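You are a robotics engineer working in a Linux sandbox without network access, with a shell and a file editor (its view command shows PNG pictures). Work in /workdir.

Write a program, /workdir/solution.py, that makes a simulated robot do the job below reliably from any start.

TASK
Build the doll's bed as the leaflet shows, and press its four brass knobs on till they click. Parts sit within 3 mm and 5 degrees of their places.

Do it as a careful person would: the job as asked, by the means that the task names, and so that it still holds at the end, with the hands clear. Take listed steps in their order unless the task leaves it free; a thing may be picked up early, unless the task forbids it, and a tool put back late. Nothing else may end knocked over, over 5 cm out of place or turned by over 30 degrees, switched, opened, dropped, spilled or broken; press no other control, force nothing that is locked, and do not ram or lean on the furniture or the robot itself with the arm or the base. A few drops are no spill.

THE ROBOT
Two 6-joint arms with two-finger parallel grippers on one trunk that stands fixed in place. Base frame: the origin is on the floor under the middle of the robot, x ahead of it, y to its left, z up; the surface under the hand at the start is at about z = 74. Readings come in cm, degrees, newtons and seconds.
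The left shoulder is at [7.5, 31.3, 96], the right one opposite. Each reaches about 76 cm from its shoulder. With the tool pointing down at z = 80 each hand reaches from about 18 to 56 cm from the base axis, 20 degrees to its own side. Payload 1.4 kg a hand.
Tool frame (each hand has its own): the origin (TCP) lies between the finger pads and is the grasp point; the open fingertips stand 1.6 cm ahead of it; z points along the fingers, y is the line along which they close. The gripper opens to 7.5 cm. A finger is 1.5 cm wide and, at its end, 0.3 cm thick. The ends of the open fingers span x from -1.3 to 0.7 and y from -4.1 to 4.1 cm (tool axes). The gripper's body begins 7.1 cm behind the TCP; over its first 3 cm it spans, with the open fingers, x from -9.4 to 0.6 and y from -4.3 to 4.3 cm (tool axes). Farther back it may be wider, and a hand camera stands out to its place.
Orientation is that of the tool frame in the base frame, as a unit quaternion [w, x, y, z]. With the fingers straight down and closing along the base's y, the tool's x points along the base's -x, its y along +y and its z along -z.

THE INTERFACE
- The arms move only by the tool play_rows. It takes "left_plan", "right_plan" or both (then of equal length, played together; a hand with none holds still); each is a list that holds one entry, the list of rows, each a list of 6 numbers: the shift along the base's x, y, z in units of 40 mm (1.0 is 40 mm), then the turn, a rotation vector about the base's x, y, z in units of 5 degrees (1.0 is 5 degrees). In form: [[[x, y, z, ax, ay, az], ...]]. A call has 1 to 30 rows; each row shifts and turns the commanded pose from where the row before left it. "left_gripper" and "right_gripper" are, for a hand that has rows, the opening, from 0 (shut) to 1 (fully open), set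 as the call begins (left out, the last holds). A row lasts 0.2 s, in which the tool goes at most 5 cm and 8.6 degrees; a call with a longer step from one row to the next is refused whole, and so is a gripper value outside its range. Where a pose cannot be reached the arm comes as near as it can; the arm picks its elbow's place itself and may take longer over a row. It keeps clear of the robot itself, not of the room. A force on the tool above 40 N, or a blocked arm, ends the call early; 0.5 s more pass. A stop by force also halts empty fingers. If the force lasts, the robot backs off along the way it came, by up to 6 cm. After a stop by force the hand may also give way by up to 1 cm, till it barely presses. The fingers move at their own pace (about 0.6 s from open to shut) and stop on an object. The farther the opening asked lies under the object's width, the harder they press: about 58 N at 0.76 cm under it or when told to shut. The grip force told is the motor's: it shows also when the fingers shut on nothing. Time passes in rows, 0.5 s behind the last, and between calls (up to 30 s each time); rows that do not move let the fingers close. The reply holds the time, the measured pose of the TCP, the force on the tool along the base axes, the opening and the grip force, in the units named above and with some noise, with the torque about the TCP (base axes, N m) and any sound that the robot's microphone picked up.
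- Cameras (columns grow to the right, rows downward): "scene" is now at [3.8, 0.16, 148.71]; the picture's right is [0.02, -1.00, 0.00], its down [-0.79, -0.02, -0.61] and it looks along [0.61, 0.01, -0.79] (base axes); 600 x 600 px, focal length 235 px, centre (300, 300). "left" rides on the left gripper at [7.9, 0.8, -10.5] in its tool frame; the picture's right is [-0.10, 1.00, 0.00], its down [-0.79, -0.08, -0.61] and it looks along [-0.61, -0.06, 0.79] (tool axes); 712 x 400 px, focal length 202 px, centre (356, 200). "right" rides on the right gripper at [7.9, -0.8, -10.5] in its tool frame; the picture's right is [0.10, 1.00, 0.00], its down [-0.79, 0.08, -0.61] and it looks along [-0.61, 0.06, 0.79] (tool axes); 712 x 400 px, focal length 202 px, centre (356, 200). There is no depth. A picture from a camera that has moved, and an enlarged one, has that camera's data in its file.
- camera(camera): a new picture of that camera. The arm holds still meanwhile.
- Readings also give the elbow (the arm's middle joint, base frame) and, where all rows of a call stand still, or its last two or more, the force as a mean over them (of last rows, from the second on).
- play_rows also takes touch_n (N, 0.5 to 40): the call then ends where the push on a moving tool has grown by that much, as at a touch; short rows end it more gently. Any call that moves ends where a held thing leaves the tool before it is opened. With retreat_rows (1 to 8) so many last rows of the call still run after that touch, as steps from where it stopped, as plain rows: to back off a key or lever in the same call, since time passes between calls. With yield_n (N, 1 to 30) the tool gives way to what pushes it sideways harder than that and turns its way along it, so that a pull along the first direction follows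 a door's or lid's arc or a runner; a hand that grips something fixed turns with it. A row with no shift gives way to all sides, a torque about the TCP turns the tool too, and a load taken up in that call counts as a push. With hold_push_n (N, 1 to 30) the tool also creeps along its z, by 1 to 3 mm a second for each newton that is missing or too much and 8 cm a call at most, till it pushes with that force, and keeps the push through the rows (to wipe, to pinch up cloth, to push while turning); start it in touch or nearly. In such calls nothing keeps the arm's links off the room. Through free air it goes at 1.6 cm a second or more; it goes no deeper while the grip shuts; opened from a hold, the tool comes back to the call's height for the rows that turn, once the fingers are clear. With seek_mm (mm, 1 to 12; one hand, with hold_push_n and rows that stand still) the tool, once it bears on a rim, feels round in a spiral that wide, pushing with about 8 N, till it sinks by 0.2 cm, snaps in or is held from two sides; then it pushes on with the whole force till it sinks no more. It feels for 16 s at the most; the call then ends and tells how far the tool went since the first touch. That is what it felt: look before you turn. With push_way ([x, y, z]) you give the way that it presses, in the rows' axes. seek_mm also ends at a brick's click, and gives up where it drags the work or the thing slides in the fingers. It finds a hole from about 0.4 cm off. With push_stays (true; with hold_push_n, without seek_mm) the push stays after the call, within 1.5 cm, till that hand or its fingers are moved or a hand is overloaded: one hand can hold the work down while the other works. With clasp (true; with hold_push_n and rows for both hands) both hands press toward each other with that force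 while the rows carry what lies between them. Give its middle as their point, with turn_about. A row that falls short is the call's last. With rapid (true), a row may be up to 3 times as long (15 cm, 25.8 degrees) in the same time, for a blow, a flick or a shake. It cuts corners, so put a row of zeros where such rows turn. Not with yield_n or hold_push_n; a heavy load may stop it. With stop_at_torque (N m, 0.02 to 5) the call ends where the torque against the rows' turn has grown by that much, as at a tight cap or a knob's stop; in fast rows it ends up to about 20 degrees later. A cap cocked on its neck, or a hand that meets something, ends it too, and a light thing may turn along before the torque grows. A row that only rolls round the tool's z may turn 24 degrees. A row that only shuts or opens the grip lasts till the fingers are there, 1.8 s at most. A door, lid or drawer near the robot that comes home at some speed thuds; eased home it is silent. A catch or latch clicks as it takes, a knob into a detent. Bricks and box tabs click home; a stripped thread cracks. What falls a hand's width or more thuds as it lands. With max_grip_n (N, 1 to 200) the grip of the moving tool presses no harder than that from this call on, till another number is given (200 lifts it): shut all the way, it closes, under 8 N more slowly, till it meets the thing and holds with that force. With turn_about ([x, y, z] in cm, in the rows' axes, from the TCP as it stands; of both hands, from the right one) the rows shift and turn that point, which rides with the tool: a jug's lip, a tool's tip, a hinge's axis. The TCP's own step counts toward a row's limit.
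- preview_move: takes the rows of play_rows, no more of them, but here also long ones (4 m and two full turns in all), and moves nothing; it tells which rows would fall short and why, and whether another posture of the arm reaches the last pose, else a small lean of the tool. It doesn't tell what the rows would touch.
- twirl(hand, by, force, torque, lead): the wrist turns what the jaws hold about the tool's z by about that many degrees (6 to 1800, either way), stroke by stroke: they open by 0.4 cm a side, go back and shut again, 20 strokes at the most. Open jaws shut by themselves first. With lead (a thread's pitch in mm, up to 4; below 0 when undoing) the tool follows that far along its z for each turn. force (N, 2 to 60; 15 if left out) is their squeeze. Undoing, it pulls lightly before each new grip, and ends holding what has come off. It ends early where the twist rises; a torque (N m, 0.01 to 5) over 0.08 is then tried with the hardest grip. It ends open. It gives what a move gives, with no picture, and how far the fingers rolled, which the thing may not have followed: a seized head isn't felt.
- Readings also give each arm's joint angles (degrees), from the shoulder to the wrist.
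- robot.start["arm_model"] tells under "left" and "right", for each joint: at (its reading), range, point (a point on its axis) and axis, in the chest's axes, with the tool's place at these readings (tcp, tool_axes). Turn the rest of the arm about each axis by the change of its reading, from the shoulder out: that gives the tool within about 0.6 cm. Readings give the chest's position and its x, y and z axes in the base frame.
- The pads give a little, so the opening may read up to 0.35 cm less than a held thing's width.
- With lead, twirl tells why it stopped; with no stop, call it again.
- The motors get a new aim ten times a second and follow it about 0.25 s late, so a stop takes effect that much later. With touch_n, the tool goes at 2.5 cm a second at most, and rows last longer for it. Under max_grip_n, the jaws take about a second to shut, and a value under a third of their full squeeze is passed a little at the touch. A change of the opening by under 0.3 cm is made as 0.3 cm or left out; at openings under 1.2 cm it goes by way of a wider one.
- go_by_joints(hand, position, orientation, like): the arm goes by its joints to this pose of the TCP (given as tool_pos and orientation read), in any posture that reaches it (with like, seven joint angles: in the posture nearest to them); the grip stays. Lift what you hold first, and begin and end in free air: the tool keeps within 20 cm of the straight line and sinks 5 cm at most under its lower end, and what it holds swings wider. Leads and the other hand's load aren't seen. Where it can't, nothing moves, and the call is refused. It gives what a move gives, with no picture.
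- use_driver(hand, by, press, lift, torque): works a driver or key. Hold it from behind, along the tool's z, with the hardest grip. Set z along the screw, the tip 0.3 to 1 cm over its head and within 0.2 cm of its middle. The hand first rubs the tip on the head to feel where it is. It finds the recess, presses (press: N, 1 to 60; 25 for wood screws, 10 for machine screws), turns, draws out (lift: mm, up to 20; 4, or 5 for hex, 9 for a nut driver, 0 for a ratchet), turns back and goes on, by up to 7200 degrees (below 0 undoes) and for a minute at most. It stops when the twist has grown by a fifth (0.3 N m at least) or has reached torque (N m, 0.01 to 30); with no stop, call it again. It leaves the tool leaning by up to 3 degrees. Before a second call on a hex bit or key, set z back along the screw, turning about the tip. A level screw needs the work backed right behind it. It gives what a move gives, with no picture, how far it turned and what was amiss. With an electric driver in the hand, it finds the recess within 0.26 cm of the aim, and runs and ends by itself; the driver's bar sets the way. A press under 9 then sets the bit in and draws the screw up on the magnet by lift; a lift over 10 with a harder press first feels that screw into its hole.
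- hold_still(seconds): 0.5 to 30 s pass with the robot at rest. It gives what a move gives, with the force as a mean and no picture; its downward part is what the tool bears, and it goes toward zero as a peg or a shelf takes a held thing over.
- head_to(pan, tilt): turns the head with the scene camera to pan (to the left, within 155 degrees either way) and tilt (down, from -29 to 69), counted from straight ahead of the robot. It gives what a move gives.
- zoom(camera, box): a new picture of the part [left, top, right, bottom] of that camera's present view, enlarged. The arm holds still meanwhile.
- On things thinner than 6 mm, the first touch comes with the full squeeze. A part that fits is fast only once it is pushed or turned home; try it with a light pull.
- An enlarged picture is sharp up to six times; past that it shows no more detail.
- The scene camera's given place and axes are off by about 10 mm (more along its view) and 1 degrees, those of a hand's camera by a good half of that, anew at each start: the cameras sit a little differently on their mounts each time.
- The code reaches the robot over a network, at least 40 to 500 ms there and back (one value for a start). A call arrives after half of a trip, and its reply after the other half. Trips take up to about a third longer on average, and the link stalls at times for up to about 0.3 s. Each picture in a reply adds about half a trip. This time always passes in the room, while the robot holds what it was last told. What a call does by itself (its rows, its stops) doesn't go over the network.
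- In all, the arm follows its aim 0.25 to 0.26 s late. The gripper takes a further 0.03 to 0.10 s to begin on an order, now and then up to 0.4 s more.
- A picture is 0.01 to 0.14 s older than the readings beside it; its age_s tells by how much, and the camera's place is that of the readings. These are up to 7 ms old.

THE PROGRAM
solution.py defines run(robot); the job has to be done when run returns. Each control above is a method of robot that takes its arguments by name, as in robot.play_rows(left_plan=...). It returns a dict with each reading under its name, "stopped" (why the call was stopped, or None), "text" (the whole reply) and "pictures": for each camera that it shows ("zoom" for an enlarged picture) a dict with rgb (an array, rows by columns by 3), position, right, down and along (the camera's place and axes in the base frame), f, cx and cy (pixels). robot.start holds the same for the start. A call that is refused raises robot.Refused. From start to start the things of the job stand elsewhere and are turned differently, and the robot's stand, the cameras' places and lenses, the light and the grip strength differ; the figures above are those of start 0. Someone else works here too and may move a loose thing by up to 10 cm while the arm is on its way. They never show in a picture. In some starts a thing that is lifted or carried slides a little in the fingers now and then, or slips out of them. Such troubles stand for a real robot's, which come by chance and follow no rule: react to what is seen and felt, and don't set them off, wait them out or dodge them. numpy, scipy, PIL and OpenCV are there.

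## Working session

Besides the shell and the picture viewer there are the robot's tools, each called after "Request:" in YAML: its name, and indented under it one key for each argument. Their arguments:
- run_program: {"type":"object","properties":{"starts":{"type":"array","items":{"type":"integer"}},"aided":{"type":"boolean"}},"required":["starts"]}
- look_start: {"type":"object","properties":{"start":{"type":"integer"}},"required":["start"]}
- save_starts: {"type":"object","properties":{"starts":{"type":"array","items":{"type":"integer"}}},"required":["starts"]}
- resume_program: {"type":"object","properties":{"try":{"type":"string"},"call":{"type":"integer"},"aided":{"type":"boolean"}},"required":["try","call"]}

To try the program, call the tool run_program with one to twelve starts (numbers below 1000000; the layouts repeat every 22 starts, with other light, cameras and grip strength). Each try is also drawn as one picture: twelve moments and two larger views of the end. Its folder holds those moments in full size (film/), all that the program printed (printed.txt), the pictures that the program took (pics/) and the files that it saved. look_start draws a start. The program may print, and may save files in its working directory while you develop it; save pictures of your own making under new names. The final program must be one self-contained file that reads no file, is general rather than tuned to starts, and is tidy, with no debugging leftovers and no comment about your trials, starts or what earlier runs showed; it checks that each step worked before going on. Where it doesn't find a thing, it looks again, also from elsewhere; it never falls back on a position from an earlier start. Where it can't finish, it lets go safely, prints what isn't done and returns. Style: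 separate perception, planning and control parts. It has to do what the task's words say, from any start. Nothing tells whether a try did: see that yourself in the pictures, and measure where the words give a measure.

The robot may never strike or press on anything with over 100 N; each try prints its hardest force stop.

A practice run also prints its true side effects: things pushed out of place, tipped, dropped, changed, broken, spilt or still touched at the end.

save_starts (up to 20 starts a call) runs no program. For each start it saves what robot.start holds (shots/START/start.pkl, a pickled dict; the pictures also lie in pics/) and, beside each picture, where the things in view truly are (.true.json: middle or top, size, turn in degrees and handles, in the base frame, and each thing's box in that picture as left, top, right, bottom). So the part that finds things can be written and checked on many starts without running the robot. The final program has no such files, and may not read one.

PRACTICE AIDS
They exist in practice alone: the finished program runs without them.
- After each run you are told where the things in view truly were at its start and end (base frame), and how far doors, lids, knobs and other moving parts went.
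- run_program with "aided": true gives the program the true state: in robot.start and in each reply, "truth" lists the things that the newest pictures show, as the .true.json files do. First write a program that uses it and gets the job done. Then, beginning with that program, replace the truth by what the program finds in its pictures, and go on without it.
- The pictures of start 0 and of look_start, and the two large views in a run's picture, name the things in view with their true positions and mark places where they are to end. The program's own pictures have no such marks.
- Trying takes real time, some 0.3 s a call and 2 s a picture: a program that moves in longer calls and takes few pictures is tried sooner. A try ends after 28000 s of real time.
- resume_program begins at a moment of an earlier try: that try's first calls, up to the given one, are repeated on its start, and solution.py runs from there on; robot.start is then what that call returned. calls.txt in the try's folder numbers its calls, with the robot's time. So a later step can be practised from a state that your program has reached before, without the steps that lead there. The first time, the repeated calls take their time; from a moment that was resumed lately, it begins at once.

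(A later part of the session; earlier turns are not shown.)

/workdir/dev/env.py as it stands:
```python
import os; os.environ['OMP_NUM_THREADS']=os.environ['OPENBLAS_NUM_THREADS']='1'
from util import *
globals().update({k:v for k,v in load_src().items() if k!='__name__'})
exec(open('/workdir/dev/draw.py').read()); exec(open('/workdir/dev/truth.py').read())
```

```bash
cd /workdir; grep -vE " mv | room |steer " runs/012_start8/log.txt | cut -c1-240
```

```text
   0    0.0 cwd /workdir/runs/012_start8 (0.0, 8)
   8    7.7 found ['tall end(57.61,-7.56,74.90 y-0.4 t0.0)', 'short end(50.43,-36.78,74.90 y105.4 t0.0)', 'tall panel(49.70,-57.04,75.50 y-0.3 t0.0)', 'short panel(49.72,-52.03,75.50 y-0.3 t0.0)', 'slat(38.81,-4.64,74.88 y18.1 t8.9)', 'slat
  10   17.4 FIT#0 v1 q0.80 | tool 1.95,4.0  0.2s
  12   20.5 FIT#1 v1 q0.82 | tool 0.20,0.4  0.1s
  15   27.7 FIT#2 v1 q0.80 | tool 2.30,3.8  0.1s
  17   31.3 FIT#3 v1 q0.79 | tool 0.34,0.9  0.2s
  17   31.3 ----
  17   31.3  MOVE slat (38.77,-4.68,74.93 y18.3 t8.0) -> park (35.60,-49.79,74.90 y-102.3 t0.0) right cost 4.1 rough False lean 17
  19   38.7    FIT#4 v1 q0.75 | tool 0.33,0.8  0.1s
  20   38.7   inspect True slat (38.66,-4.44,75.03 y18.1 t0.3) moved 0.28,8 T[37.2, -3.5, 75.6] y-161.0 t0 d[-1.46  0.93 -0.18]
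  23   43.8   grip 0.00 -> 1.93
  27   54.2   FIT#5 v1 q0.86 | slat 0.12,0.2 q0.84/51 (35.61,-48.89,79.58 y-102.0 t1.6) | tool 0.60,1.4  0.1s
  29   57.3   grip 4.78 -> 4.79
  30   59.3 ----
  30   59.3 ----
  30   59.3  MOVE tall end (57.79,-7.51,74.90 y-0.5 t0.0) -> tall end (42.93,-4.96,74.90 y-0.4 t0.0) right cost 2.0 rough False lean 15
  32   65.3    FIT#6 v1 q0.80 | tool 0.29,0.5  0.1s
  32   65.3   inspect True tall end (57.70,-7.65,74.90 y-0.2 t0.0) moved 0.17,0 T[56.0, -6.5, 83.5] y-90.0 t0 d[-1.7   1.15 -0.05]
  37   72.5   steered 4 [-0.2  0.2 -1.1 -0.  -0.1 -0.  -0.2  0.2 -1. ]
  38   73.6   grip 0.00 -> 2.17
  43   77.8    FIT#7 v3 q0.80 | tall end 0.17,0.8 q0.87/241 (42.05,-5.27,76.51 y-0.1 t1.7) | bed 0.00,0.0 | tool 0.18,0.3  0.3s
  43   77.8   study off [-0.88 -0.28  1.43 -0.88 -0.34  1.78] T[40.7, -4.2, 85.2] y-90.0 t1 d[-1.61  1.05  0.05]
  47   80.0    FIT#8 v3 q0.80 | tall end 0.11,0.7 q0.86/236 (42.40,-5.25,75.24 y-0.4 t1.4) | bed 0.00,0.0 | tool 0.02,0.1  0.3s
  47   80.0   study off [-0.53 -0.29  0.21 -0.53 -0.29  0.48] T[40.9, -4.2, 83.8] y-90.0 t0 d[-1.7   1.   -0.09]
  51   85.3   steered 4 [ 0.3  0.2  0.8 -0.  -0.   0.   0.3  0.2 -0.6]
  54   85.3    FIT#9 v3 q0.80 | tall end 0.02,0.0 q0.87/243 (42.84,-5.02,75.03 y-0.4 t0.9) | bed 0.00,0.0 | tool 0.04,0.1  0.4s
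  54   85.3   study off [-0.09 -0.07  0.05 -0.09 -0.06  0.22] T[41.3, -4.0, 83.6] y-90.0 t0 d[-1.66  0.99 -0.08]
  55   87.0   grip 5.00 -> 4.97
  59   88.9    FIT#10 v3 q0.80 | tall end 0.05,0.0 q0.79/536 (42.91,-5.03,74.90 y-0.3 t0.0) | bed 0.02,0.0 | tool 0.05,0.1  0.4s
  59   88.9   CONFIRM True tall end (42.91,-5.03,74.90 y-0.3 t0.0) slot (42.93,-4.96,74.90 y-0.4 t0.0) T[41.3, -4.0, 83.5] y-90.0 t0 d[-1.61  1.03 -0.05]
  59   88.9 ----
  59   88.9  MOVE knob (36.92,-28.67,76.00 y-60.8 t89.9) -> near knob of the tall end (34.36,-4.98,93.20 y-75.3 t0.0) right cost 0.6 rough False lean 15
  61   93.7    FIT#11 v1 q0.75 | tool 0.15,0.4  0.2s
  62   93.7   inspect True knob (36.84,-28.66,76.00 y-65.3 t87.4) moved 0.09,5 T[35.7, -27.5, 76.0] y-65.0 t90 d[-1.41  1.03  0.01]
  64   97.3   grip 0.00 -> 2.03
  70  107.2    FIT#12 v3 q0.82 | knob 0.05,5.5 q0.78/206 (34.73,-5.11,96.03 y-71.1 t3.7) | bed 0.11,0.3 | tool 0.32,0.7  0.3s
  70  107.2   study off [0.3  0.24 2.14] T[33.2, -4.2, 95.6] y-83.0 t3 d[-1.52  0.91 -0.13] T[41.3, -4.0, 83.5] y-90.0 t0 d[-1.55  0.97 -0.05]
  74  109.3    FIT#13 v3 q0.83 | knob 0.01,3.0 q0.78/205 (34.62,-4.93,94.44 y-68.3 t0.6) | bed 0.03,0.0 | tool 0.09,0.1  0.3s
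  74  109.3   study off [0.18 0.29 0.54] T[33.1, -4.0, 94.0] y-83.0 t5 d[-1.52  0.93 -0.14] T[41.3, -4.0, 83.5] y-90.0 t0 d[-1.53  0.95 -0.05]
  78  114.7   steered 4 [-0.4 -0.4  1.1 -0.  -0.2  0. ]
  81  114.7    FIT#14 v3 q0.83 | knob 0.03,5.0 q0.77/228 (34.30,-4.91,94.08 y-63.4 t2.7) | bed 0.02,0.0 | tool 0.01,0.1  0.3s
  81  114.7   study off [0.   0.07 0.18] T[32.8, -4.0, 93.6] y-82.0 t5 d[-1.52  0.91 -0.18] T[41.3, -4.0, 83.5] y-90.0 t0 d[-1.55  0.96 -0.05]
  86  118.1     FIT#15 v3 q0.83 | knob 0.03,4.5 q0.78/217 (34.29,-4.91,93.68 y-59.4 t0.6) | bed 0.01,0.0 | tool 0.04,0.1  0.3s
  86  118.1    study off [-0.02 -0.01 -0.22] T[32.7, -4.0, 93.2] y-82.0 t5 d[-1.59  0.91 -0.18] T[41.3, -4.0, 83.5] y-90.0 t0 d[-1.55  0.96 -0.05]
  86  118.1   ENTER True
  87  119.7   grip 4.88 -> 4.83
  91  121.5    FIT#16 v3 q0.83 | knob 0.09,2.2 q0.76/260 (34.35,-4.90,93.28 y-58.7 t2.1) | bed 0.01,0.0 | tool 0.02,0.1  0.4s
  91  121.5   CONFIRM True near knob of the tall end (34.31,-4.90,93.20 y-58.7 t0.0) slot (34.31,-4.90,93.20 y-0.4 t0.0) T[32.8, -4.0, 92.9] y-84.0 t0 d[-1.51  0.9   0.  ]
  91  121.5 ----
  91  121.5  PRESS (34.31,-4.90,93.20 y-58.7 t0.0) right lean 10
  96  130.2   FIT#17 v3 q0.83 | bed 0.11,0.1 | tool 0.17,0.4  0.3s
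  99  135.2   steered 2 [-0.1 -0.3  0.4  0.  -0.1  0.   0.  -0.3  0.4]
 100  136.3   grip 0.00 -> 2.10
 100  136.3   bear start F [0.4, 0.7, -0.2] [-0.01, 0.0, 0.02]
 101  137.5   bear 4 ff [-0.    1.02  0.75  0.21 -0.06  0.03] dq [ 0.06  0.05  0.06 -0.01 -0.1  -0.02] dp [-0.06  0.03 -0.06] F [-0.3, -2.1, 0.9] [-0.01, -0.04, 0.04]
 102  138.7   bear 8 ff [-0.    2.04  1.49  0.42 -0.12  0.05] dq [ 0.08  0.15  0.11 -0.04 -0.09 -0.  ] dp [-0.09  0.03 -0.14] F [-0.6, -0.8, 4.7] [0.0, -0.01, 0.04]
 103  139.9   bear 12 ff [-0.    3.06  2.24  0.63 -0.19  0.08] dq [ 0.16  0.19  0.15 -0.02 -0.1  -0.02] dp [-0.14  0.04 -0.18] F [1.3, 0.6, 10.7] [0.0, -0.02, 0.03]
 104  141.0   bear 16 ff [-0.    4.08  2.98  0.84 -0.25  0.1 ] dq [ 0.11  0.23  0.23 -0.06 -0.17 -0.03] dp [-0.15  0.02 -0.24] F [2.8, 1.8, 13.6] [-0.08, 0.14, 0.02]
 105  142.2   bear 20 ff [-0.    5.11  3.73  1.05 -0.31  0.13] dq [-0.02  0.29  0.3  -0.08 -0.26 -0.1 ] dp [-0.12 -0.05 -0.3 ] F [-0.4, 0.9, 16.7] [-0.07, 0.03, 0.0]
 106  143.3   !! play_rows None heard: snap
 106  143.3   bear 24 ff [-0.    6.13  4.48  1.27 -0.37  0.16] dq [ 0.03  0.42  0.43 -0.27 -0.18 -0.06] dp [-0.12 -0.03 -0.44] F [0.6, 0.5, 19.7] [-0.05, 0.07, 0.0]
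 107  144.5   bear 28 ff [-0.    7.15  5.22  1.48 -0.43  0.18] dq [ 0.12  0.48  0.81 -0.28 -0.26 -0.01] dp [-0.31 -0.1  -0.64] F [0.5, -0.5, 22.4] [-0.08, 0.08, 0.0]
 108  145.7   bear 32 ff [-0.    8.17  5.97  1.69 -0.49  0.21] dq [ 0.14  1.07  0.84 -0.22 -0.29 -0.09] dp [-0.37 -0.14 -1.  ] F [-0.2, -0.8, 25.2] [0.07, 0.0, 0.02]
 109  146.8   bear 36 ff [-0.    9.19  6.71  1.9  -0.56  0.23] dq [ 0.25  1.17  0.91 -0.24 -0.26 -0.03] dp [-0.44 -0.12 -1.09] F [-0.2, -1.0, 28.3] [0.07, 0.0, 0.04]
 110  148.0   bear end dq [ 0.11  0.16  0.19 -0.2  -0.08 -0.04] dp [-0.07  0.05 -0.18] F [2.4, 2.3, 5.1]
 111  148.9   grip 4.20 -> 4.20
 112  150.7  PRESSED True
 112  150.7 ----
 112  150.7  MOVE knob (40.12,-35.54,76.00 y-43.2 t89.4) -> far knob of the tall end (51.51,-5.04,93.20 y149.6 t0.0) right cost 1.5 rough False lean 29
 114  155.6    FIT#18 v1 q0.74 | tool 0.10,0.6  0.1s
 115  155.6   inspect True knob (40.08,-35.61,76.00 y-42.9 t92.8) moved 0.07,3 T[39.0, -34.3, 76.0] y-42.0 t90 d[-1.29  1.09 -0.01]
 117  159.0   grip 0.00 -> 2.03
 123  169.2    FIT#19 v3 q0.77 | knob 0.21,7.3 q0.76/148 (51.53,-4.64,96.68 y154.4 t6.3) | bed 0.29,0.0 | tool 0.16,0.5  0.3s
 123  169.2   study off [ 0.03 -0.52  2.79] T[50.1, -3.5, 96.1] y142.0 t3 d[-1.45  1.16 -0.28] T[41.3, -4.0, 83.5] y-90.0 t0 d[-1.58  1.18 -0.05]
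 127  171.6    FIT#20 v3 q0.82 | knob 0.25,5.4 q0.72/132 (51.49,-5.26,93.86 y155.7 t4.9) | bed 0.12,0.0 | tool 0.12,0.1  0.4s
 127  171.6   study off [-0.23  0.1  -0.04] T[49.9, -4.1, 93.5] y142.0 t3 d[-1.61  1.17 -0.06] T[41.3, -4.0, 83.5] y-90.0 t0 d[-1.6   1.06 -0.05]
 134  180.4   steered 7 [ 0.3 -0.3  0.7 -0.7  0.3  0. ]
 137  180.4    FIT#21 v3 q0.81 | knob 0.05,1.5 q0.72/131 (51.37,-5.07,94.08 y157.2 t2.0) | bed 0.07,0.0 | tool 0.06,0.1  0.4s
 137  180.4   study off [ 0.03 -0.02  0.18] T[49.8, -4.0, 93.8] y143.0 t5 d[-1.58  1.08  0.02] T[41.3, -4.0, 83.5] y-90.0 t0 d[-1.59  1.05 -0.05]
 143  185.2     FIT#22 v3 q0.81 | knob 0.04,2.6 q0.75/140 (51.39,-5.10,93.88 y158.7 t3.3) | bed 0.01,0.0 | tool 0.04,0.0  0.3s
 143  185.2    study off [ 0.02  0.06 -0.02] T[49.8, -4.0, 93.7] y143.0 t5 d[-1.59  1.12  0.12] T[41.3, -4.0, 83.5] y-90.0 t0 d[-1.59  1.06 -0.05]
 143  185.2   ENTER False
 147  187.3    FIT#23 v3 q0.81 | knob 0.02,2.6 q0.72/137 (51.33,-5.13,95.08 y160.6 t2.0) | bed 0.00,0.1 | tool 0.07,0.1  0.4s
 147  187.3   study off [0.04 0.07 1.18] T[49.8, -4.0, 94.8] y142.0 t5 d[-1.54  1.14  0.02] T[41.3, -4.0, 83.5] y-90.0 t0 d[-1.57  1.05 -0.05]
 149  190.3   steered 2 [ 0.9  0.8  0.8 -0.2  0.2  0. ]
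 152  190.3    FIT#24 v3 q0.82 | knob 0.02,1.8 q0.75/145 (51.41,-5.01,94.08 y161.3 t1.4) | bed 0.02,0.1 | tool 0.10,0.2  0.4s
 152  190.3   study off [ 0.01 -0.13  0.18] T[49.9, -3.9, 93.9] y142.0 t6 d[-1.52  1.11  0.12] T[41.3, -4.0, 83.5] y-90.0 t0 d[-1.57  1.04 -0.05]
 153  192.2   steered 1 [-0.   0.8  0.4 -0.5 -0.1  0. ]
 156  192.2    FIT#25 v3 q0.81 | knob 0.03,1.6 q0.74/140 (51.38,-5.10,94.12 y161.7 t1.8) | bed 0.01,0.0 | tool 0.01,0.1  0.3s
 156  192.2   study off [ 0.   -0.01  0.22] T[49.8, -3.9, 93.9] y141.0 t6 d[-1.59  1.2   0.08] T[41.3, -4.0, 83.5] y-90.0 t0 d[-1.58  1.04 -0.05]
 162  197.2     FIT#26 v3 q0.81 | knob 0.04,1.9 q0.74/139 (51.35,-5.16,93.77 y163.5 t2.1) | bed 0.01,0.1 | tool 0.06,0.1  0.4s
 162  197.2    study off [-0.01  0.09 -0.13] T[49.8, -4.1, 93.5] y141.0 t6 d[-1.56  1.06  0.03] T[41.3, -4.0, 83.5] y-90.0 t0 d[-1.57  1.03 -0.05]
 162  197.2   ENTER True
 163  198.8   grip 4.88 -> 4.93
 167  200.6    FIT#27 v3 q0.82 | knob 0.32,6.7 q0.73/133 (51.36,-5.13,92.89 y163.8 t6.7) | bed 0.02,0.0 | tool 0.06,0.1  0.4s
 167  200.6   CONFIRM True far knob of the tall end (51.41,-5.11,93.20 y163.7 t0.0) slot (51.41,-5.11,93.20 y-0.5 t0.0) T[49.8, -4.0, 92.9] y135.0 t0 d[-1.61  1.11  0.  ]
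 167  200.6 ----
 167  200.6  PRESS (51.41,-5.11,93.20 y163.7 t0.0) right lean 27
 171  207.9   FIT#28 v3 q0.74 | bed 0.17,0.4 | tool 0.27,0.2  0.3s
 175  213.8   steered 3 [-0.3 -0.3 -0.2 -0.2  0.1 -0.   0.1 -0.3 -0.4]
 176  214.8   grip 0.00 -> 2.06
 176  214.8   bear start F [-6.2, -3.6, 0.4] [0.03, -0.13, 0.01]
 177  216.0   bear 4 ff [-0.    1.4   0.89  1.39  0.44  0.05] dq [0.04 0.11 0.   0.   0.   0.04] dp [-0.03  0.03 -0.09] F [7.1, 3.3, 6.0] [-0.04, 0.15, 0.06]
 178  217.1   bear 8 ff [-0.    2.8   1.79  2.77  0.88  0.09] dq [ 0.05  0.16  0.12 -0.02  0.07  0.03] dp [-0.05 -0.   -0.2 ] F [7.6, 3.9, 11.3] [-0.05, 0.07, -0.02]
 179  218.3   bear 12 ff [-0.    4.19  2.68  4.16  1.33  0.14] dq [ 0.02  0.25  0.19  0.08  0.08 -0.07] dp [-0.1  -0.06 -0.32] F [0.7, 0.7, 9.6] [0.02, -0.05, -0.06]
 180  219.5   bear 16 ff [-0.    5.59  3.57  5.54  1.77  0.18] dq [ 0.05  0.33  0.21  0.3   0.16 -0.08] dp [-0.19 -0.11 -0.41] F [5.0, 2.8, 15.7] [-0.01, 0.03, -0.03]
 181  220.6   bear 20 ff [-0.    6.99  4.47  6.93  2.21  0.23] dq [ 0.11  0.45  0.28  0.37  0.19 -0.02] dp [-0.28 -0.1  -0.56] F [3.1, 1.8, 18.2] [0.05, -0.01, 0.0]
 182  221.8   bear 24 ff [-0.    8.39  5.36  8.32  2.65  0.27] dq [ 0.11  0.54  0.64  0.43  0.19 -0.08] dp [-0.42 -0.18 -0.82] F [0.0, 0.0, 20.9] [0.18, -0.08, 0.0]
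 183  222.9   bear 28 ff [-0.    9.79  6.25  9.7   3.09  0.32] dq [ 0.07  0.71  0.66  0.47  0.1  -0.08] dp [-0.45 -0.21 -0.98] F [-2.5, 0.4, 23.9] [0.09, -0.08, 0.01]
 184  224.1   !! play_rows None heard: snap
 184  224.1   bear 32 ff [-0.   11.19  7.15 11.09  3.54  0.37] dq [ 0.12  1.42  0.72  0.4   0.06 -0.07] dp [-0.53 -0.18 -1.59] F [0.6, 0.6, 27.2] [0.09, -0.05, -0.02]
 185  225.2   !! play_rows stopped in row 3 (right hand): the arm was blocked; the commanded pose is now the measured one stops so far: 1 | stopped in row 3 (right hand): the arm was blocked; the commanded pose is now the measured one
 185  225.2   bear 36 ff [-0.   12.58  8.04 12.48  3.98  0.41] dq [ 0.13  0.24  0.2  -0.11 -0.13  0.01] dp [-0.12  0.11 -0.29] F [-1.9, -0.1, 3.0] [-0.12, -0.06, -0.05]
 186  227.1   !! play_rows None stops so far: 1
 186  227.1   bear end dq [  0.12  -0.22  -7.94 -18.27  -2.12   0.73] dp [7.99 5.06 8.33] F [-5.3, -2.6, -4.0]
 187  228.0    !! play_rows None heard: thud | stops so far: 1
 187  228.0   grip 4.20 -> 4.17
 188  229.4    !! play_rows None right hand out of reach, approached as far as the arm can: row 4 (row 4: the arm is stretched; short by 2.6 cm and 5.0 degrees) | stops so far: 1
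 188  229.4  PRESSED True
 189  230.2  !! play_rows None right hand out of reach, approached as far as the arm can: row 1 (row 1: the arm is stretched; short by 2.4 cm and 5.0 degrees) | stops so far: 1
 189  230.2 END ok
```

```bash
cd /workdir; grep -vE " mv | room |steer |bear " runs/012_start14/log.txt | sed -n '/MOVE knob/,$p' | cut -c1-200; echo; grep -vE " mv | room |steer |bear " runs/012_start5/log.txt | sed -n '/MOVE knob/,$p' | cut -c1-200;  grep bear runs/012_start5/log.txt | cut -c1-220
```

```text
  46   62.0  MOVE knob (41.50,-8.32,76.00 y21.9 t89.9) -> near knob of the tall end (37.48,16.68,93.20 y75.5 t0.0) right cost 1.4 rough False lean 0
  49   70.8    FIT#9 v1 q0.83 | tool 0.31,0.9  0.1s
  50   70.8   inspect True knob (41.36,-8.18,76.00 y20.2 t91.3) moved 0.20,2 T[41.3, -9.3, 76.0] y-161.0 t90 d[ 0.04 -1.4  -0.01]
  52   74.3   steered 1 [-0.2  0.5 -0.4 -0.2  0.2 -0.  -0.3  0.5 -0.4]
  53   75.3   grip 0.00 -> 2.04
  59   86.8    FIT#10 v3 q0.89 | knob 0.12,2.1 q0.83/250 (37.77,16.54,94.97 y77.0 t2.0) | bed 0.03,0.1 | tool 0.67,1.2  0.2s
  59   86.8   study off [-0.1  -0.31  1.07] T[37.9, 15.3, 94.6] y-98.0 t1 d[ 0.13 -1.23 -0.07] T[46.1, 15.4, 83.5] y-90.0 t0 d[ 0.08 -1.32 -0.05]
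  62   90.7   steered 3 [ 0.5 -0.9 -0.1 -0.6  0.1 -0. ]
  65   90.7    FIT#11 v3 q0.89 | knob 0.01,1.9 q0.82/223 (37.42,16.72,94.23 y80.1 t2.3) | bed 0.02,0.0 | tool 0.05,0.2  0.2s
  65   90.7   study off [0.   0.06 0.33] T[37.5, 15.5, 93.8] y-97.0 t1 d[ 0.08 -1.21 -0.13] T[46.1, 15.4, 83.5] y-90.0 t0 d[ 0.09 -1.3  -0.05]
  70   97.0   steered 5 [ 0.5  0.4  0.  -0.7  0.4  0. ]
  73   97.0    FIT#12 v3 q0.88 | knob 0.05,1.2 q0.83/227 (37.43,16.73,94.17 y81.4 t2.3) | bed 0.01,0.0 | tool 0.08,0.2  0.2s
  73   97.0   study off [0.02 0.07 0.27] T[37.5, 15.5, 93.8] y-97.0 t1 d[ 0.07 -1.22 -0.07] T[46.1, 15.4, 83.5] y-90.0 t0 d[ 0.08 -1.29 -0.05]
  75   99.8   steered 2 [ 0.1 -0.9  0.1 -0.8  0.   0. ]
  78   99.8    FIT#13 v3 q0.89 | knob 0.02,1.5 q0.82/234 (37.44,16.72,94.18 y82.8 t1.9) | bed 0.00,0.0 | tool 0.02,0.1  0.2s
  78   99.8   study off [0.03 0.05 0.28] T[37.6, 15.5, 93.8] y-97.0 t1 d[ 0.16 -1.21 -0.08] T[46.1, 15.4, 83.5] y-90.0 t0 d[ 0.08 -1.3  -0.05]
  83  103.0     FIT#14 v3 q0.89 | knob 0.01,3.6 q0.78/132 (37.47,16.71,93.36 y83.4 t2.4) | bed 0.15,0.4 | tool 0.06,0.1  0.2s
  83  103.0    study off [ 0.08  0.02 -0.54] T[37.6, 15.5, 93.0] y-97.0 t1 d[ 0.15 -1.22 -0.06] T[46.1, 15.3, 83.6] y-91.0 t0 d[ 0.14 -1.34  0.05]
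  83  103.0   ENTER True
  84  104.5   grip 4.89 -> 4.83
  88  106.2    FIT#15 v3 q0.89 | knob 0.17,2.3 q0.83/163 (37.46,16.62,93.37 y83.3 t2.3) | bed 0.04,0.0 | tool 0.05,0.1  0.2s
  88  106.2   CONFIRM True near knob of the tall end (37.40,16.63,93.20 y83.3 t0.0) slot (37.40,16.63,93.20 y-0.2 t0.0) T[37.6, 15.4, 92.9] y-96.0 t0 d[ 0.2  -1.23  0.  ]
  88  106.2 ----
  89  112.9  PRESS (37.40,16.63,93.20 y83.3 t0.0) left lean 10
  93  116.7   FIT#16 v3 q0.82 | bed 0.07,0.0 | tool 0.09,0.2  0.4s
  95  120.7   steered 1 [0.  0.1 0.3 0.1 0.1 0.  0.2 0.1 0.2]
  96  121.6   grip 0.00 -> 2.07
 107  134.6   grip 4.20 -> 4.17
 108  136.3  PRESSED True
 108  136.3 ----
 108  136.3  MOVE knob (58.51,-36.84,75.10 y82.4 t89.9) -> far knob of the tall end (54.56,16.58,93.20 y44.8 t0.0) right cost 3.5 rough False lean 15
 111  145.3    FIT#17 v1 q0.88 | tool 0.54,0.6  0.1s
 112  145.3   inspect True knob (58.79,-36.84,75.10 y82.1 t90.6) moved 0.29,1 T[58.0, -38.1, 75.1] y81.0 t90 d[-0.5 -1.3 -0. ]
 114  149.4   grip 0.00 -> 2.07
 120  160.6    FIT#18 v3 q0.89 | knob 0.18,2.6 q0.86/219 (51.40,18.02,97.22 y42.9 t3.6) | bed 0.11,0.2 | tool 0.38,0.6  0.2s
 120  160.6   study off [-1.54  3.16  3.33] T[51.5, 16.7, 96.9] y77.0 t0 d[ 0.12 -1.31 -0.03] T[46.1, 15.3, 83.5] y-90.0 t0 d[ 0.06 -1.38 -0.05]
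 124  163.2    FIT#19 v3 q0.89 | knob 0.14,4.9 q0.85/165 (54.71,16.69,93.90 y43.5 t5.6) | bed 0.03,0.2 | tool 0.15,0.4  0.2s
 124  163.2   study off [-0.12 -0.07  0.01] T[54.7, 15.3, 93.7] y77.0 t3 d[ 0.01 -1.36  0.1 ] T[46.1, 15.3, 83.5] y-90.0 t0 d[-0.01 -1.39 -0.05]
 127  167.1   steered 3 [ 1.  -0.2 -0.6 -0.8 -0.5 -0. ]
 130  167.1    FIT#20 v3 q0.90 | knob 0.03,0.9 q0.87/163 (54.69,16.70,94.23 y43.9 t2.4) | bed 0.01,0.1 | tool 0.07,0.1  0.2s
 130  167.1   study off [-0.02 -0.05  0.33] T[54.7, 15.3, 94.1] y77.0 t5 d[ 0.01 -1.39  0.17] T[46.1, 15.3, 83.5] y-90.0 t0 d[-0.02 -1.41 -0.05]
 136  171.7     FIT#21 v3 q0.89 | knob 0.03,1.1 q0.87/157 (54.67,16.71,93.81 y45.0 t2.7) | bed 0.02,0.0 | tool 0.04,0.1  0.2s
 136  171.7    study off [-0.06 -0.04 -0.09] T[54.7, 15.3, 93.6] y77.0 t5 d[ 0.04 -1.4   0.09] T[46.1, 15.3, 83.5] y-90.0 t0 d[-0.01 -1.43 -0.05]
 136  171.7   ENTER True
 137  173.0    !! play_rows None heard: thud
 137  173.0   grip 4.92 -> 4.95
 141  174.8    FIT#22 v3 q0.82 | knob 0.13,6.6 q0.26/123 (54.67,16.84,93.17 y45.2 t6.6) | bed 0.03,0.2 | tool 0.05,0.0  0.2s
 141  174.8   CONFIRM False far knob of the tall end (54.67,16.84,93.17 y45.2 t6.6) slot (54.67,16.69,93.20 y-0.0 t0.0) T[37.6, 15.4, 92.9] y-94.0 t0 d[-17.1   -1.41   0.03]
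 141  174.8   SETBACK the far knob of the tall end isn't in its place
 141  174.8 ----
 141  174.8  MOVE knob (40.88,-19.61,76.00 y88.2 t90.5) -> park (40.31,-29.54,76.00 y-132.8 t90.0) right cost 5.9 rough False lean 30
 143  182.1    FIT#23 v1 q0.82 | tool 0.16,0.3  0.1s
 144  182.1   inspect True knob (41.03,-19.72,76.00 y86.4 t91.3) moved 0.18,2 T[40.6, -20.9, 76.0] y-95.0 t90 d[-0.13 -1.2  -0.01]
 147  186.8   grip 0.00 -> 2.07
 150  192.6   FIT#24 v1 q0.88 | knob 0.05,5.9 q0.87/82 (40.21,-29.41,80.64 y139.6 t96.3) | tool 0.09,0.2  0.1s
 152  195.9   grip 4.92 -> 4.95
 153  197.8 ----
 153  197.8  MOVE knob (40.31,-29.54,76.00 y28.7 t90.0) -> far knob of the tall end (54.84,17.09,93.20 y44.8 t0.0) right cost 1.3 rough False lean 30
 155  202.1    FIT#25 v1 q0.90 | tool 0.21,0.3  0.1s
 156  202.1   inspect True knob (39.65,-29.92,76.00 y25.2 t84.7) moved 0.76,6 T[39.4, -30.9, 76.0] y-166.0 t83 d[-0.13 -1.25  0.03]
 158  206.1   grip 0.00 -> 2.07
 163  214.7    FIT#26 v3 q0.88 | knob 0.13,0.6 q0.91/97 (54.88,17.06,96.49 y45.3 t0.6) | bed 0.33,0.2 | tool 0.37,0.5  0.3s
 163  214.7   study off [0.35 0.05 2.59] T[54.9, 15.6, 96.1] y-102.0 t2 d[ 0.02 -1.46 -0.09] T[46.1, 15.3, 83.5] y-90.0 t0 d[-0.03 -1.48 -0.05]
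 167  216.9    FIT#27 v3 q0.89 | knob 0.03,1.5 q0.90/118 (54.53,16.85,94.16 y46.3 t0.9) | bed 0.02,0.0 | tool 0.15,0.3  0.3s
 167  216.9   study off [-0.05  0.16  0.26] T[54.5, 15.4, 93.8] y-101.0 t1 d[-0.03 -1.46 -0.06] T[46.1, 15.3, 83.5] y-90.0 t0 d[-0.04 -1.5  -0.05]
 169  219.8   steered 2 [-0.8 -0.  -0.6  0.1 -0.3 -0. ]
 172  219.8    FIT#28 v3 q0.89 | knob 0.08,0.8 q0.91/123 (54.74,16.87,94.28 y47.3 t1.8) | bed 0.02,0.1 | tool 0.05,0.1  0.3s
 172  219.8   study off [ 0.11 -0.07  0.38] T[54.7, 15.3, 93.9] y-101.0 t2 d[-0.05 -1.57 -0.08] T[46.1, 15.3, 83.5] y-90.0 t0 d[-0.01 -1.51 -0.05]
 176  224.9   steered 4 [-0.7  0.2 -0.7  0.1 -0.  -0. ]
 179  224.9    FIT#29 v3 q0.89 | knob 0.04,0.3 q0.91/121 (54.66,16.91,94.24 y46.4 t0.7) | bed 0.02,0.0 | tool 0.05,0.0  0.3s
 179  224.9   study off [0.08 0.08 0.34] T[54.6, 15.3, 93.9] y-102.0 t1 d[-0.06 -1.61 -0.04] T[46.1, 15.3, 83.5] y-90.0 t0 d[-0.03 -1.5  -0.05]
 182  229.0   steered 3 [-0.5  1.1 -0.3 -0.  -0.4 -0. ]
 185  229.0    FIT#30 v3 q0.89 | knob 0.08,1.8 q0.91/121 (54.66,16.73,94.20 y47.4 t2.9) | bed 0.03,0.0 | tool 0.04,0.1  0.3s
 185  229.0   study off [ 0.   -0.13  0.3 ] T[54.7, 15.2, 93.8] y-101.0 t2 d[ 0.03 -1.53 -0.1 ] T[46.1, 15.3, 83.5] y-90.0 t0 d[ 0.   -1.52 -0.05]
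 186  230.8 END stopped

  58   90.0  MOVE knob (41.34,1.72,76.00 y-35.6 t87.8) -> near knob of the tall end (33.52,19.62,93.20 y90.2 t0.0) left cost 1.2 rough False lean 28
  60   94.7    FIT#11 v1 q0.76 | tool 0.27,0.5 GONE ['rail(47.59,40.95,74.90 y0.3 t0.0)'] 0.2s
  61   94.7   inspect True knob (41.21,1.71,76.00 y-37.5 t87.5) moved 0.13,2 T[41.0, 1.3, 76.0] y141.0 t90 d[-0.4  -0.65  0.01]
  64   99.5   steered 2 [0.4 0.4 0.7 0.1 0.1 0.  0.2 0.4 0.7]
  65  100.5   grip 0.00 -> 2.00
  70  108.8    FIT#12 v3 q0.82 | knob 0.19,7.4 q0.71/238 (33.45,19.67,95.51 y95.3 t5.9) | bed 0.26,0.1 | tool 0.28,0.5  0.3s
  70  108.8   study off [0.08 0.23 1.62] T[33.0, 19.1, 95.2] y104.0 t2 d[-0.42 -0.56 -0.02] T[41.6, 18.9, 83.5] y-90.0 t0 d[-0.47 -0.71 -0.05]
  74  111.2    FIT#13 v3 q0.82 | knob 0.12,9.1 q0.73/232 (33.60,19.55,94.32 y98.2 t9.1) | bed 0.02,0.0 | tool 0.05,0.2  0.3s
  74  111.2   study off [ 0.   -0.33  0.44] T[33.2, 19.0, 94.1] y104.0 t6 d[-0.45 -0.57  0.08] T[41.6, 18.9, 83.5] y-90.0 t0 d[-0.48 -0.73 -0.05]
  76  114.4   steered 2 [ 0.9  0.1  0.4  0.7 -0.5  0. ]
  79  114.4    FIT#14 v3 q0.82 | knob 0.05,2.5 q0.72/224 (33.51,19.53,94.17 y102.6 t2.5) | bed 0.01,0.0 | tool 0.02,0.1  0.3s
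  79  114.4   study off [-0.01 -0.03  0.27] T[33.1, 18.9, 93.9] y106.0 t2 d[-0.42 -0.64  0.03] T[41.6, 18.9, 83.5] y-90.0 t0 d[-0.48 -0.71 -0.05]
  83  116.5     FIT#15 v3 q0.82 | knob 0.02,4.2 q0.73/228 (33.52,19.54,93.45 y106.8 t0.9) | bed 0.06,0.3 | tool 0.03,0.1  0.3s
  83  116.5    study off [-0.03  0.   -0.45] T[33.1, 18.9, 93.2] y106.0 t3 d[-0.42 -0.64  0.05] T[41.6, 19.0, 83.5] y-90.0 t0 d[-0.46 -0.66 -0.05]
  83  116.5   ENTER True
  84  118.5   grip 4.85 -> 4.81
  88  120.3    FIT#16 v3 q0.83 | knob 0.04,5.1 q0.77/230 (33.50,19.61,93.17 y107.4 t5.1) | bed 0.01,0.0 | tool 0.06,0.2  0.4s
  88  120.3   CONFIRM True near knob of the tall end (33.50,19.59,93.20 y107.3 t0.0) slot (33.50,19.59,93.20 y0.5 t0.0) T[33.0, 19.0, 92.9] y106.0 t0 d[-0.5  -0.59  0.  ]
  88  120.3 ----
  88  120.3  PRESS (33.50,19.59,93.20 y107.3 t0.0) left lean 10
  92  126.8   FIT#17 v3 q0.82 | bed 0.11,0.1 | tool 0.12,0.3  0.4s
  95  131.9   steered 2 [-0.   0.3  0.   0.   0.2  0.  -0.2  0.3 -0. ]
  96  132.9   grip 0.00 -> 2.06
 102  140.0   !! play_rows None heard: snap
 107  145.7   grip 4.20 -> 4.15
 108  147.5  PRESSED True
 108  147.5 ----
 108  147.5  MOVE knob (35.46,9.94,76.00 y100.5 t90.5) -> far knob of the tall end (50.58,19.84,93.20 y30.5 t0.0) right cost 3.8 rough False lean 14
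 111  156.7    FIT#18 v1 q0.83 | tool 0.11,0.5  0.2s
 112  156.7   inspect True knob (35.49,9.89,76.00 y101.1 t90.8) moved 0.06,1 T[34.7, 9.2, 76.0] y101.0 t90 d[-0.49 -0.63 -0.  ]
 114  160.4   steered 1 [-0.  -0.3  0.7 -0.2 -0.1  0.  -0.  -0.3  0.6]
 116  163.3   grip 0.00 -> 2.03
 121  172.1    FIT#19 v3 q0.90 | knob 0.25,0.9 q0.83/221 (48.85,18.51,97.44 y30.1 t1.8) | bed 0.28,0.2 | tool 0.22,0.4  0.1s
 121  172.1   study off [-2.46 -0.25  3.54] T[48.3, 17.7, 97.2] y-158.0 t1 d[-0.55 -0.8   0.06] T[41.5, 19.0, 83.5] y-90.0 t0 d[-0.8  -0.8  -0.05]
 125  174.5    FIT#20 v3 q0.92 | knob 0.03,1.4 q0.83/166 (50.63,20.06,94.10 y29.5 t0.4) | bed 0.03,0.2 | tool 0.06,0.2  0.1s
 125  174.5   study off [-0.11  0.32  0.2 ] T[50.1, 19.3, 93.9] y-158.0 t0 d[-0.53 -0.76  0.1 ] T[41.5, 19.0, 83.5] y-90.0 t0 d[-0.84 -0.77 -0.05]
 128  178.5   steered 3 [-0.7  0.8 -0.8 -0.2  0.1 -0. ]
 131  178.5    FIT#21 v3 q0.91 | knob 0.07,1.2 q0.81/170 (50.95,19.80,94.21 y28.6 t1.0) | bed 0.03,0.1 | tool 0.04,0.1  0.2s
 131  178.5   study off [ 0.01 -0.09  0.31] T[50.4, 19.1, 94.0] y-160.0 t0 d[-0.55 -0.7   0.09] T[41.5, 19.0, 83.5] y-90.0 t0 d[-0.83 -0.78 -0.05]
 132  180.3   steered 1 [ 0.   0.8 -0.2 -0.3  0.1 -0. ]
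 135  180.3    FIT#22 v3 q0.91 | knob 0.02,0.1 q0.82/176 (50.94,19.85,94.22 y28.8 t0.9) | bed 0.01,0.0 | tool 0.00,0.0  0.2s
 135  180.3   study off [ 0.03 -0.02  0.32] T[50.4, 19.1, 94.0] y-160.0 t1 d[-0.54 -0.75  0.08] T[41.5, 19.0, 83.5] y-90.0 t0 d[-0.83 -0.79 -0.05]
 141  185.0     FIT#23 v3 q0.91 | knob 0.02,2.4 q0.82/152 (50.96,19.80,93.79 y29.8 t1.1) | bed 0.04,0.0 | tool 0.06,0.0  0.2s
 141  185.0    study off [ 0.06 -0.03 -0.11] T[50.4, 19.1, 93.6] y-160.0 t1 d[-0.56 -0.7   0.11] T[41.5, 19.0, 83.5] y-90.0 t0 d[-0.87 -0.76 -0.05]
 141  185.0   ENTER True
 142  186.7    !! play_rows None heard: thud
 142  186.7   grip 2.98 -> 3.02
 146  188.5    FIT#24 v3 q0.84 | knob 0.52,8.7 q0.28/103 (50.87,19.93,92.68 y29.8 t8.7) | bed 0.06,0.3 | tool 0.03,0.1  0.2s
 146  188.5   CONFIRM False far knob of the tall end (50.87,19.93,92.68 y29.8 t8.7) slot (50.92,19.89,93.20 y0.7 t0.0) T[33.0, 19.0, 92.8] y105.0 t0 d[-17.85  -0.89   0.42]
 146  188.5   SETBACK the far knob of the tall end isn't in its place
 146  188.5 ----
 146  188.5  MOVE knob (44.10,-30.13,75.10 y-100.4 t88.2) -> park (36.02,-25.65,76.00 y65.0 t90.0) right cost 8.1 rough True lean 15
 149  198.4    FIT#25 v1 q0.88 | tool 0.48,1.1  0.1s
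 150  198.4   inspect True knob (43.91,-30.32,75.10 y-100.9 t88.4) moved 0.26,0 T[43.3, -31.1, 75.1] y-12.0 t90 d[-0.91 -0.73  0.01]
 152  202.5   grip 0.00 -> 2.70
 156  214.8   FIT#26 v1 q0.90 | knob 0.09,4.1 q0.77/39 (36.43,-25.72,81.26 y68.1 t92.4) | tool 0.26,1.1  0.1s
 158  218.2   grip 5.55 -> 5.51
 159  220.3 ----
 159  220.3  MOVE knob (36.02,-25.65,76.00 y65.0 t90.0) -> far knob of the tall end (50.92,19.89,93.20 y45.7 t0.0) right cost 1.3 rough False lean 15
 161  225.1    FIT#27 v1 q0.91 | tool 0.15,0.4  0.1s
 162  225.1   inspect True knob (35.94,-25.69,76.00 y66.9 t90.1) moved 0.09,2 T[35.0, -26.2, 76.0] y-113.0 t90 d[-0.67 -0.63 -0.  ]
 164  228.5   grip 0.00 -> 2.00
 165  230.5 END stopped
  96  132.9   bear start F [-0.6, 0.4, -1.0] [-0.04, 0.0, -0.04]
  97  134.1   bear 4 ff [ 0.    0.78  0.74  0.22 -0.25  0.04] dq [ 0.05  0.01  0.07 -0.02  0.01  0.08] dp [-0.02  0.04 -0.04] F [-0.2, 0.0, 0.8] [-0.01, 0.02, -0.05]
  98  135.3   bear 8 ff [ 0.    1.56  1.48  0.43 -0.51  0.08] dq [ 0.03  0.03  0.15 -0.12 -0.03  0.01] dp [-0.02  0.03 -0.08] F [0.9, -0.2, 3.9] [0.0, 0.04, -0.05]
  99  136.4   bear 12 ff [ 0.    2.33  2.22  0.65 -0.76  0.11] dq [ 0.18  0.12  0.19 -0.09 -0.01  0.08] dp [-0.02  0.12 -0.14] F [-0.4, -0.1, 7.7] [0.03, 0.05, -0.03]
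 100  137.6   bear 16 ff [ 0.    3.11  2.96  0.86 -1.02  0.15] dq [ 0.15  0.12  0.27 -0.12 -0.03  0.07] dp [-0.05  0.12 -0.17] F [1.3, -1.2, 11.8] [0.04, 0.11, -0.06]
 101  138.8   bear 20 ff [ 0.    3.89  3.7   1.08 -1.27  0.19] dq [ 0.23  0.18  0.36 -0.13 -0.01  0.1 ] dp [-0.08  0.16 -0.23] F [0.8, -0.2, 15.6] [0.03, 0.08, 0.0]
 102  140.0   bear 24 ff [ 0.    4.67  4.44  1.3  -1.53  0.23] dq [ 0.14  0.22  0.62 -0.48 -0.02  0.11] dp [-0.08  0.12 -0.37] F [0.5, -0.3, 19.7] [0.15, 0.15, -0.01]
 103  141.2   bear 28 ff [ 0.    5.45  5.18  1.51 -1.78  0.27] dq [ 0.21  0.32  0.89 -0.4  -0.06  0.13] dp [-0.23  0.22 -0.52] F [0.4, -0.7, 22.2] [0.09, 0.03, -0.05]
 104  142.3   bear 32 ff [ 0.    6.22  5.92  1.73 -2.03  0.3 ] dq [ 0.04  0.79  1.05 -0.37 -0.01  0.1 ] dp [-0.37  0.18 -0.8 ] F [0.2, -0.6, 24.7] [-0.02, -0.03, -0.02]
 105  143.5   bear 36 ff [ 0.    7.    6.66  1.94 -2.29  0.34] dq [ 0.07  0.93  1.09 -0.37 -0.04  0.11] dp [-0.39  0.21 -0.87] F [2.0, -0.8, 28.0] [-0.03, 0.01, 0.01]
 106  144.7   bear end dq [ 0.14  0.02  0.4  -0.39  0.09  0.07] dp [-0.02  0.06 -0.18] F [0.3, -0.1, 3.1]
```

```bash
cd /workdir; python dev/rp.py 012_start5 22 19:0; grep -vE " mv | room |steer |bear " runs/012_start3/log.txt | cut -c1-200 | tail -42
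```

```text
  17   31.9 FIT#3 v1 q0.81 | tool 0.63,0.3  0.2s
  17   31.9 ----
  17   31.9  MOVE slat (44.44,9.01,74.90 y100.7 t0.0) -> park (47.16,42.28,74.90 y49.8 t0.0) left cost 4.2 rough False lean 15
  20   44.8    FIT#4 v1 q0.77 | tool 0.21,0.7 GONE ['tall end(61.10,18.77,74.90 y-1.1 t0.0)'] 0.1s
  20   44.8   inspect True slat (44.58,8.87,74.90 y101.2 t0.0) moved 0.20,1 T[44.8, 8.6, 75.6] y-78.0 t0 d[ 0.22 -0.27 -0.05]
  22   49.3   grip 0.00 -> 1.90
  25   58.2   FIT#5 v1 q0.64 | slat 0.01,3.9 q0.89/56 (46.65,41.81,79.68 y49.5 t2.9) | tool 0.28,1.0  0.1s
  27   62.0   grip 4.75 -> 4.79
  28   64.2 ----
  28   64.2  MOVE slat (56.03,10.45,74.90 y152.3 t0.0) -> park (42.81,20.32,74.90 y-8.1 t0.0) left cost 4.8 rough False lean 30
  30   69.3    FIT#6 v1 q0.62 | tool 0.09,0.9 GONE ['rail(52.73,30.39,74.90 y179.4 t0.0)'] 0.1s
  30   69.3   inspect True slat (56.03,10.33,74.90 y152.3 t0.0) moved 0.11,0 T[56.2, 10.3, 75.6] y153.0 t0 d[ 0.17 -0.03 -0.05]
  33   74.7   steered 2 [0.8 0.2 0.1 0.2 0.2 0.  0.9 0.2 0.1]
  34   76.0   grip 0.00 -> 1.89
  37   80.7   FIT#7 v1 q0.73 | slat 0.03,0.5 q0.91/49 (42.63,20.13,80.02 y-8.7 t0.7) | tool 0.11,0.4  0.1s
  39   84.9   grip 4.74 -> 4.69
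  40   87.1 ----
  40   87.1  MOVE knob (37.55,-7.94,76.00 y179.1 t90.7) -> park (37.67,-25.50,76.00 y44.8 t90.0) right cost 3.6 rough False lean 16
  43   98.4    FIT#8 v1 q0.73 | tool 0.45,1.0  0.1s
  44   98.4   inspect True knob (37.56,-7.83,76.00 y177.4 t89.3) moved 0.11,2 T[38.0, -8.5, 76.0] y178.0 t90 d[ 0.46 -0.37  0.  ]
  46  102.8   steered 1 [-0.6 -0.9  0.9 -0.2 -0.2  0.  -0.5 -0.9  0.7]
  47  103.9   grip 0.00 -> 2.03
  50  108.6   FIT#9 v1 q0.85 | knob 0.18,2.9 q0.85/76 (37.72,-25.31,80.78 y110.9 t86.5) | tool 0.18,0.6  0.1s
  52  112.6   steered 1 [ 0.2  0.  -0.1  0.  -0.  -0.   0.1  0.  -0.1]
  53  113.7   grip 4.88 -> 4.93
  54  115.9 ----
  54  115.9  MOVE knob (44.18,-11.30,76.00 y-13.7 t89.3) -> park (38.42,-21.17,76.00 y32.8 t90.0) right cost 5.2 rough False lean 1
  56  119.1    FIT#10 v1 q0.87 | tool 0.11,0.4  0.1s
  57  119.1   inspect True knob (44.15,-11.05,76.00 y-14.1 t87.2) moved 0.25,2 T[44.7, -11.3, 76.0] y166.0 t90 d[ 0.48 -0.54  0.01]
  59  123.3   grip 0.00 -> 2.02
  62  127.8   FIT#11 v1 q0.86 | knob 0.06,0.7 q0.89/63 (38.36,-21.26,80.93 y98.2 t89.3) | tool 0.07,0.1  0.1s
  64  131.6   grip 4.87 -> 4.91
  65  133.7 ----
  65  133.7 ----
  70  139.2  FIT#12 v1 q0.84 | bed 0.00,0.0  0.1s
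  70  139.2  found ['rail(52.47,30.39,74.90 y179.4 t0.0)']
  72  149.4  FIT#13 v1 q0.69 | tool 0.05,0.4  0.2s
  74  173.7  FIT#14 v1 q0.70 | tool 0.12,0.5  0.2s
  76  185.6  FIT#15 v1 q0.69 | tool 0.10,0.2  0.1s
  79  198.8  FIT#16 v1 q0.73 | tool 0.08,0.2  0.2s
  81  219.4  FIT#17 v1 q0.77 | tool 0.23,0.5  0.2s
  82  230.8 END stopped
```

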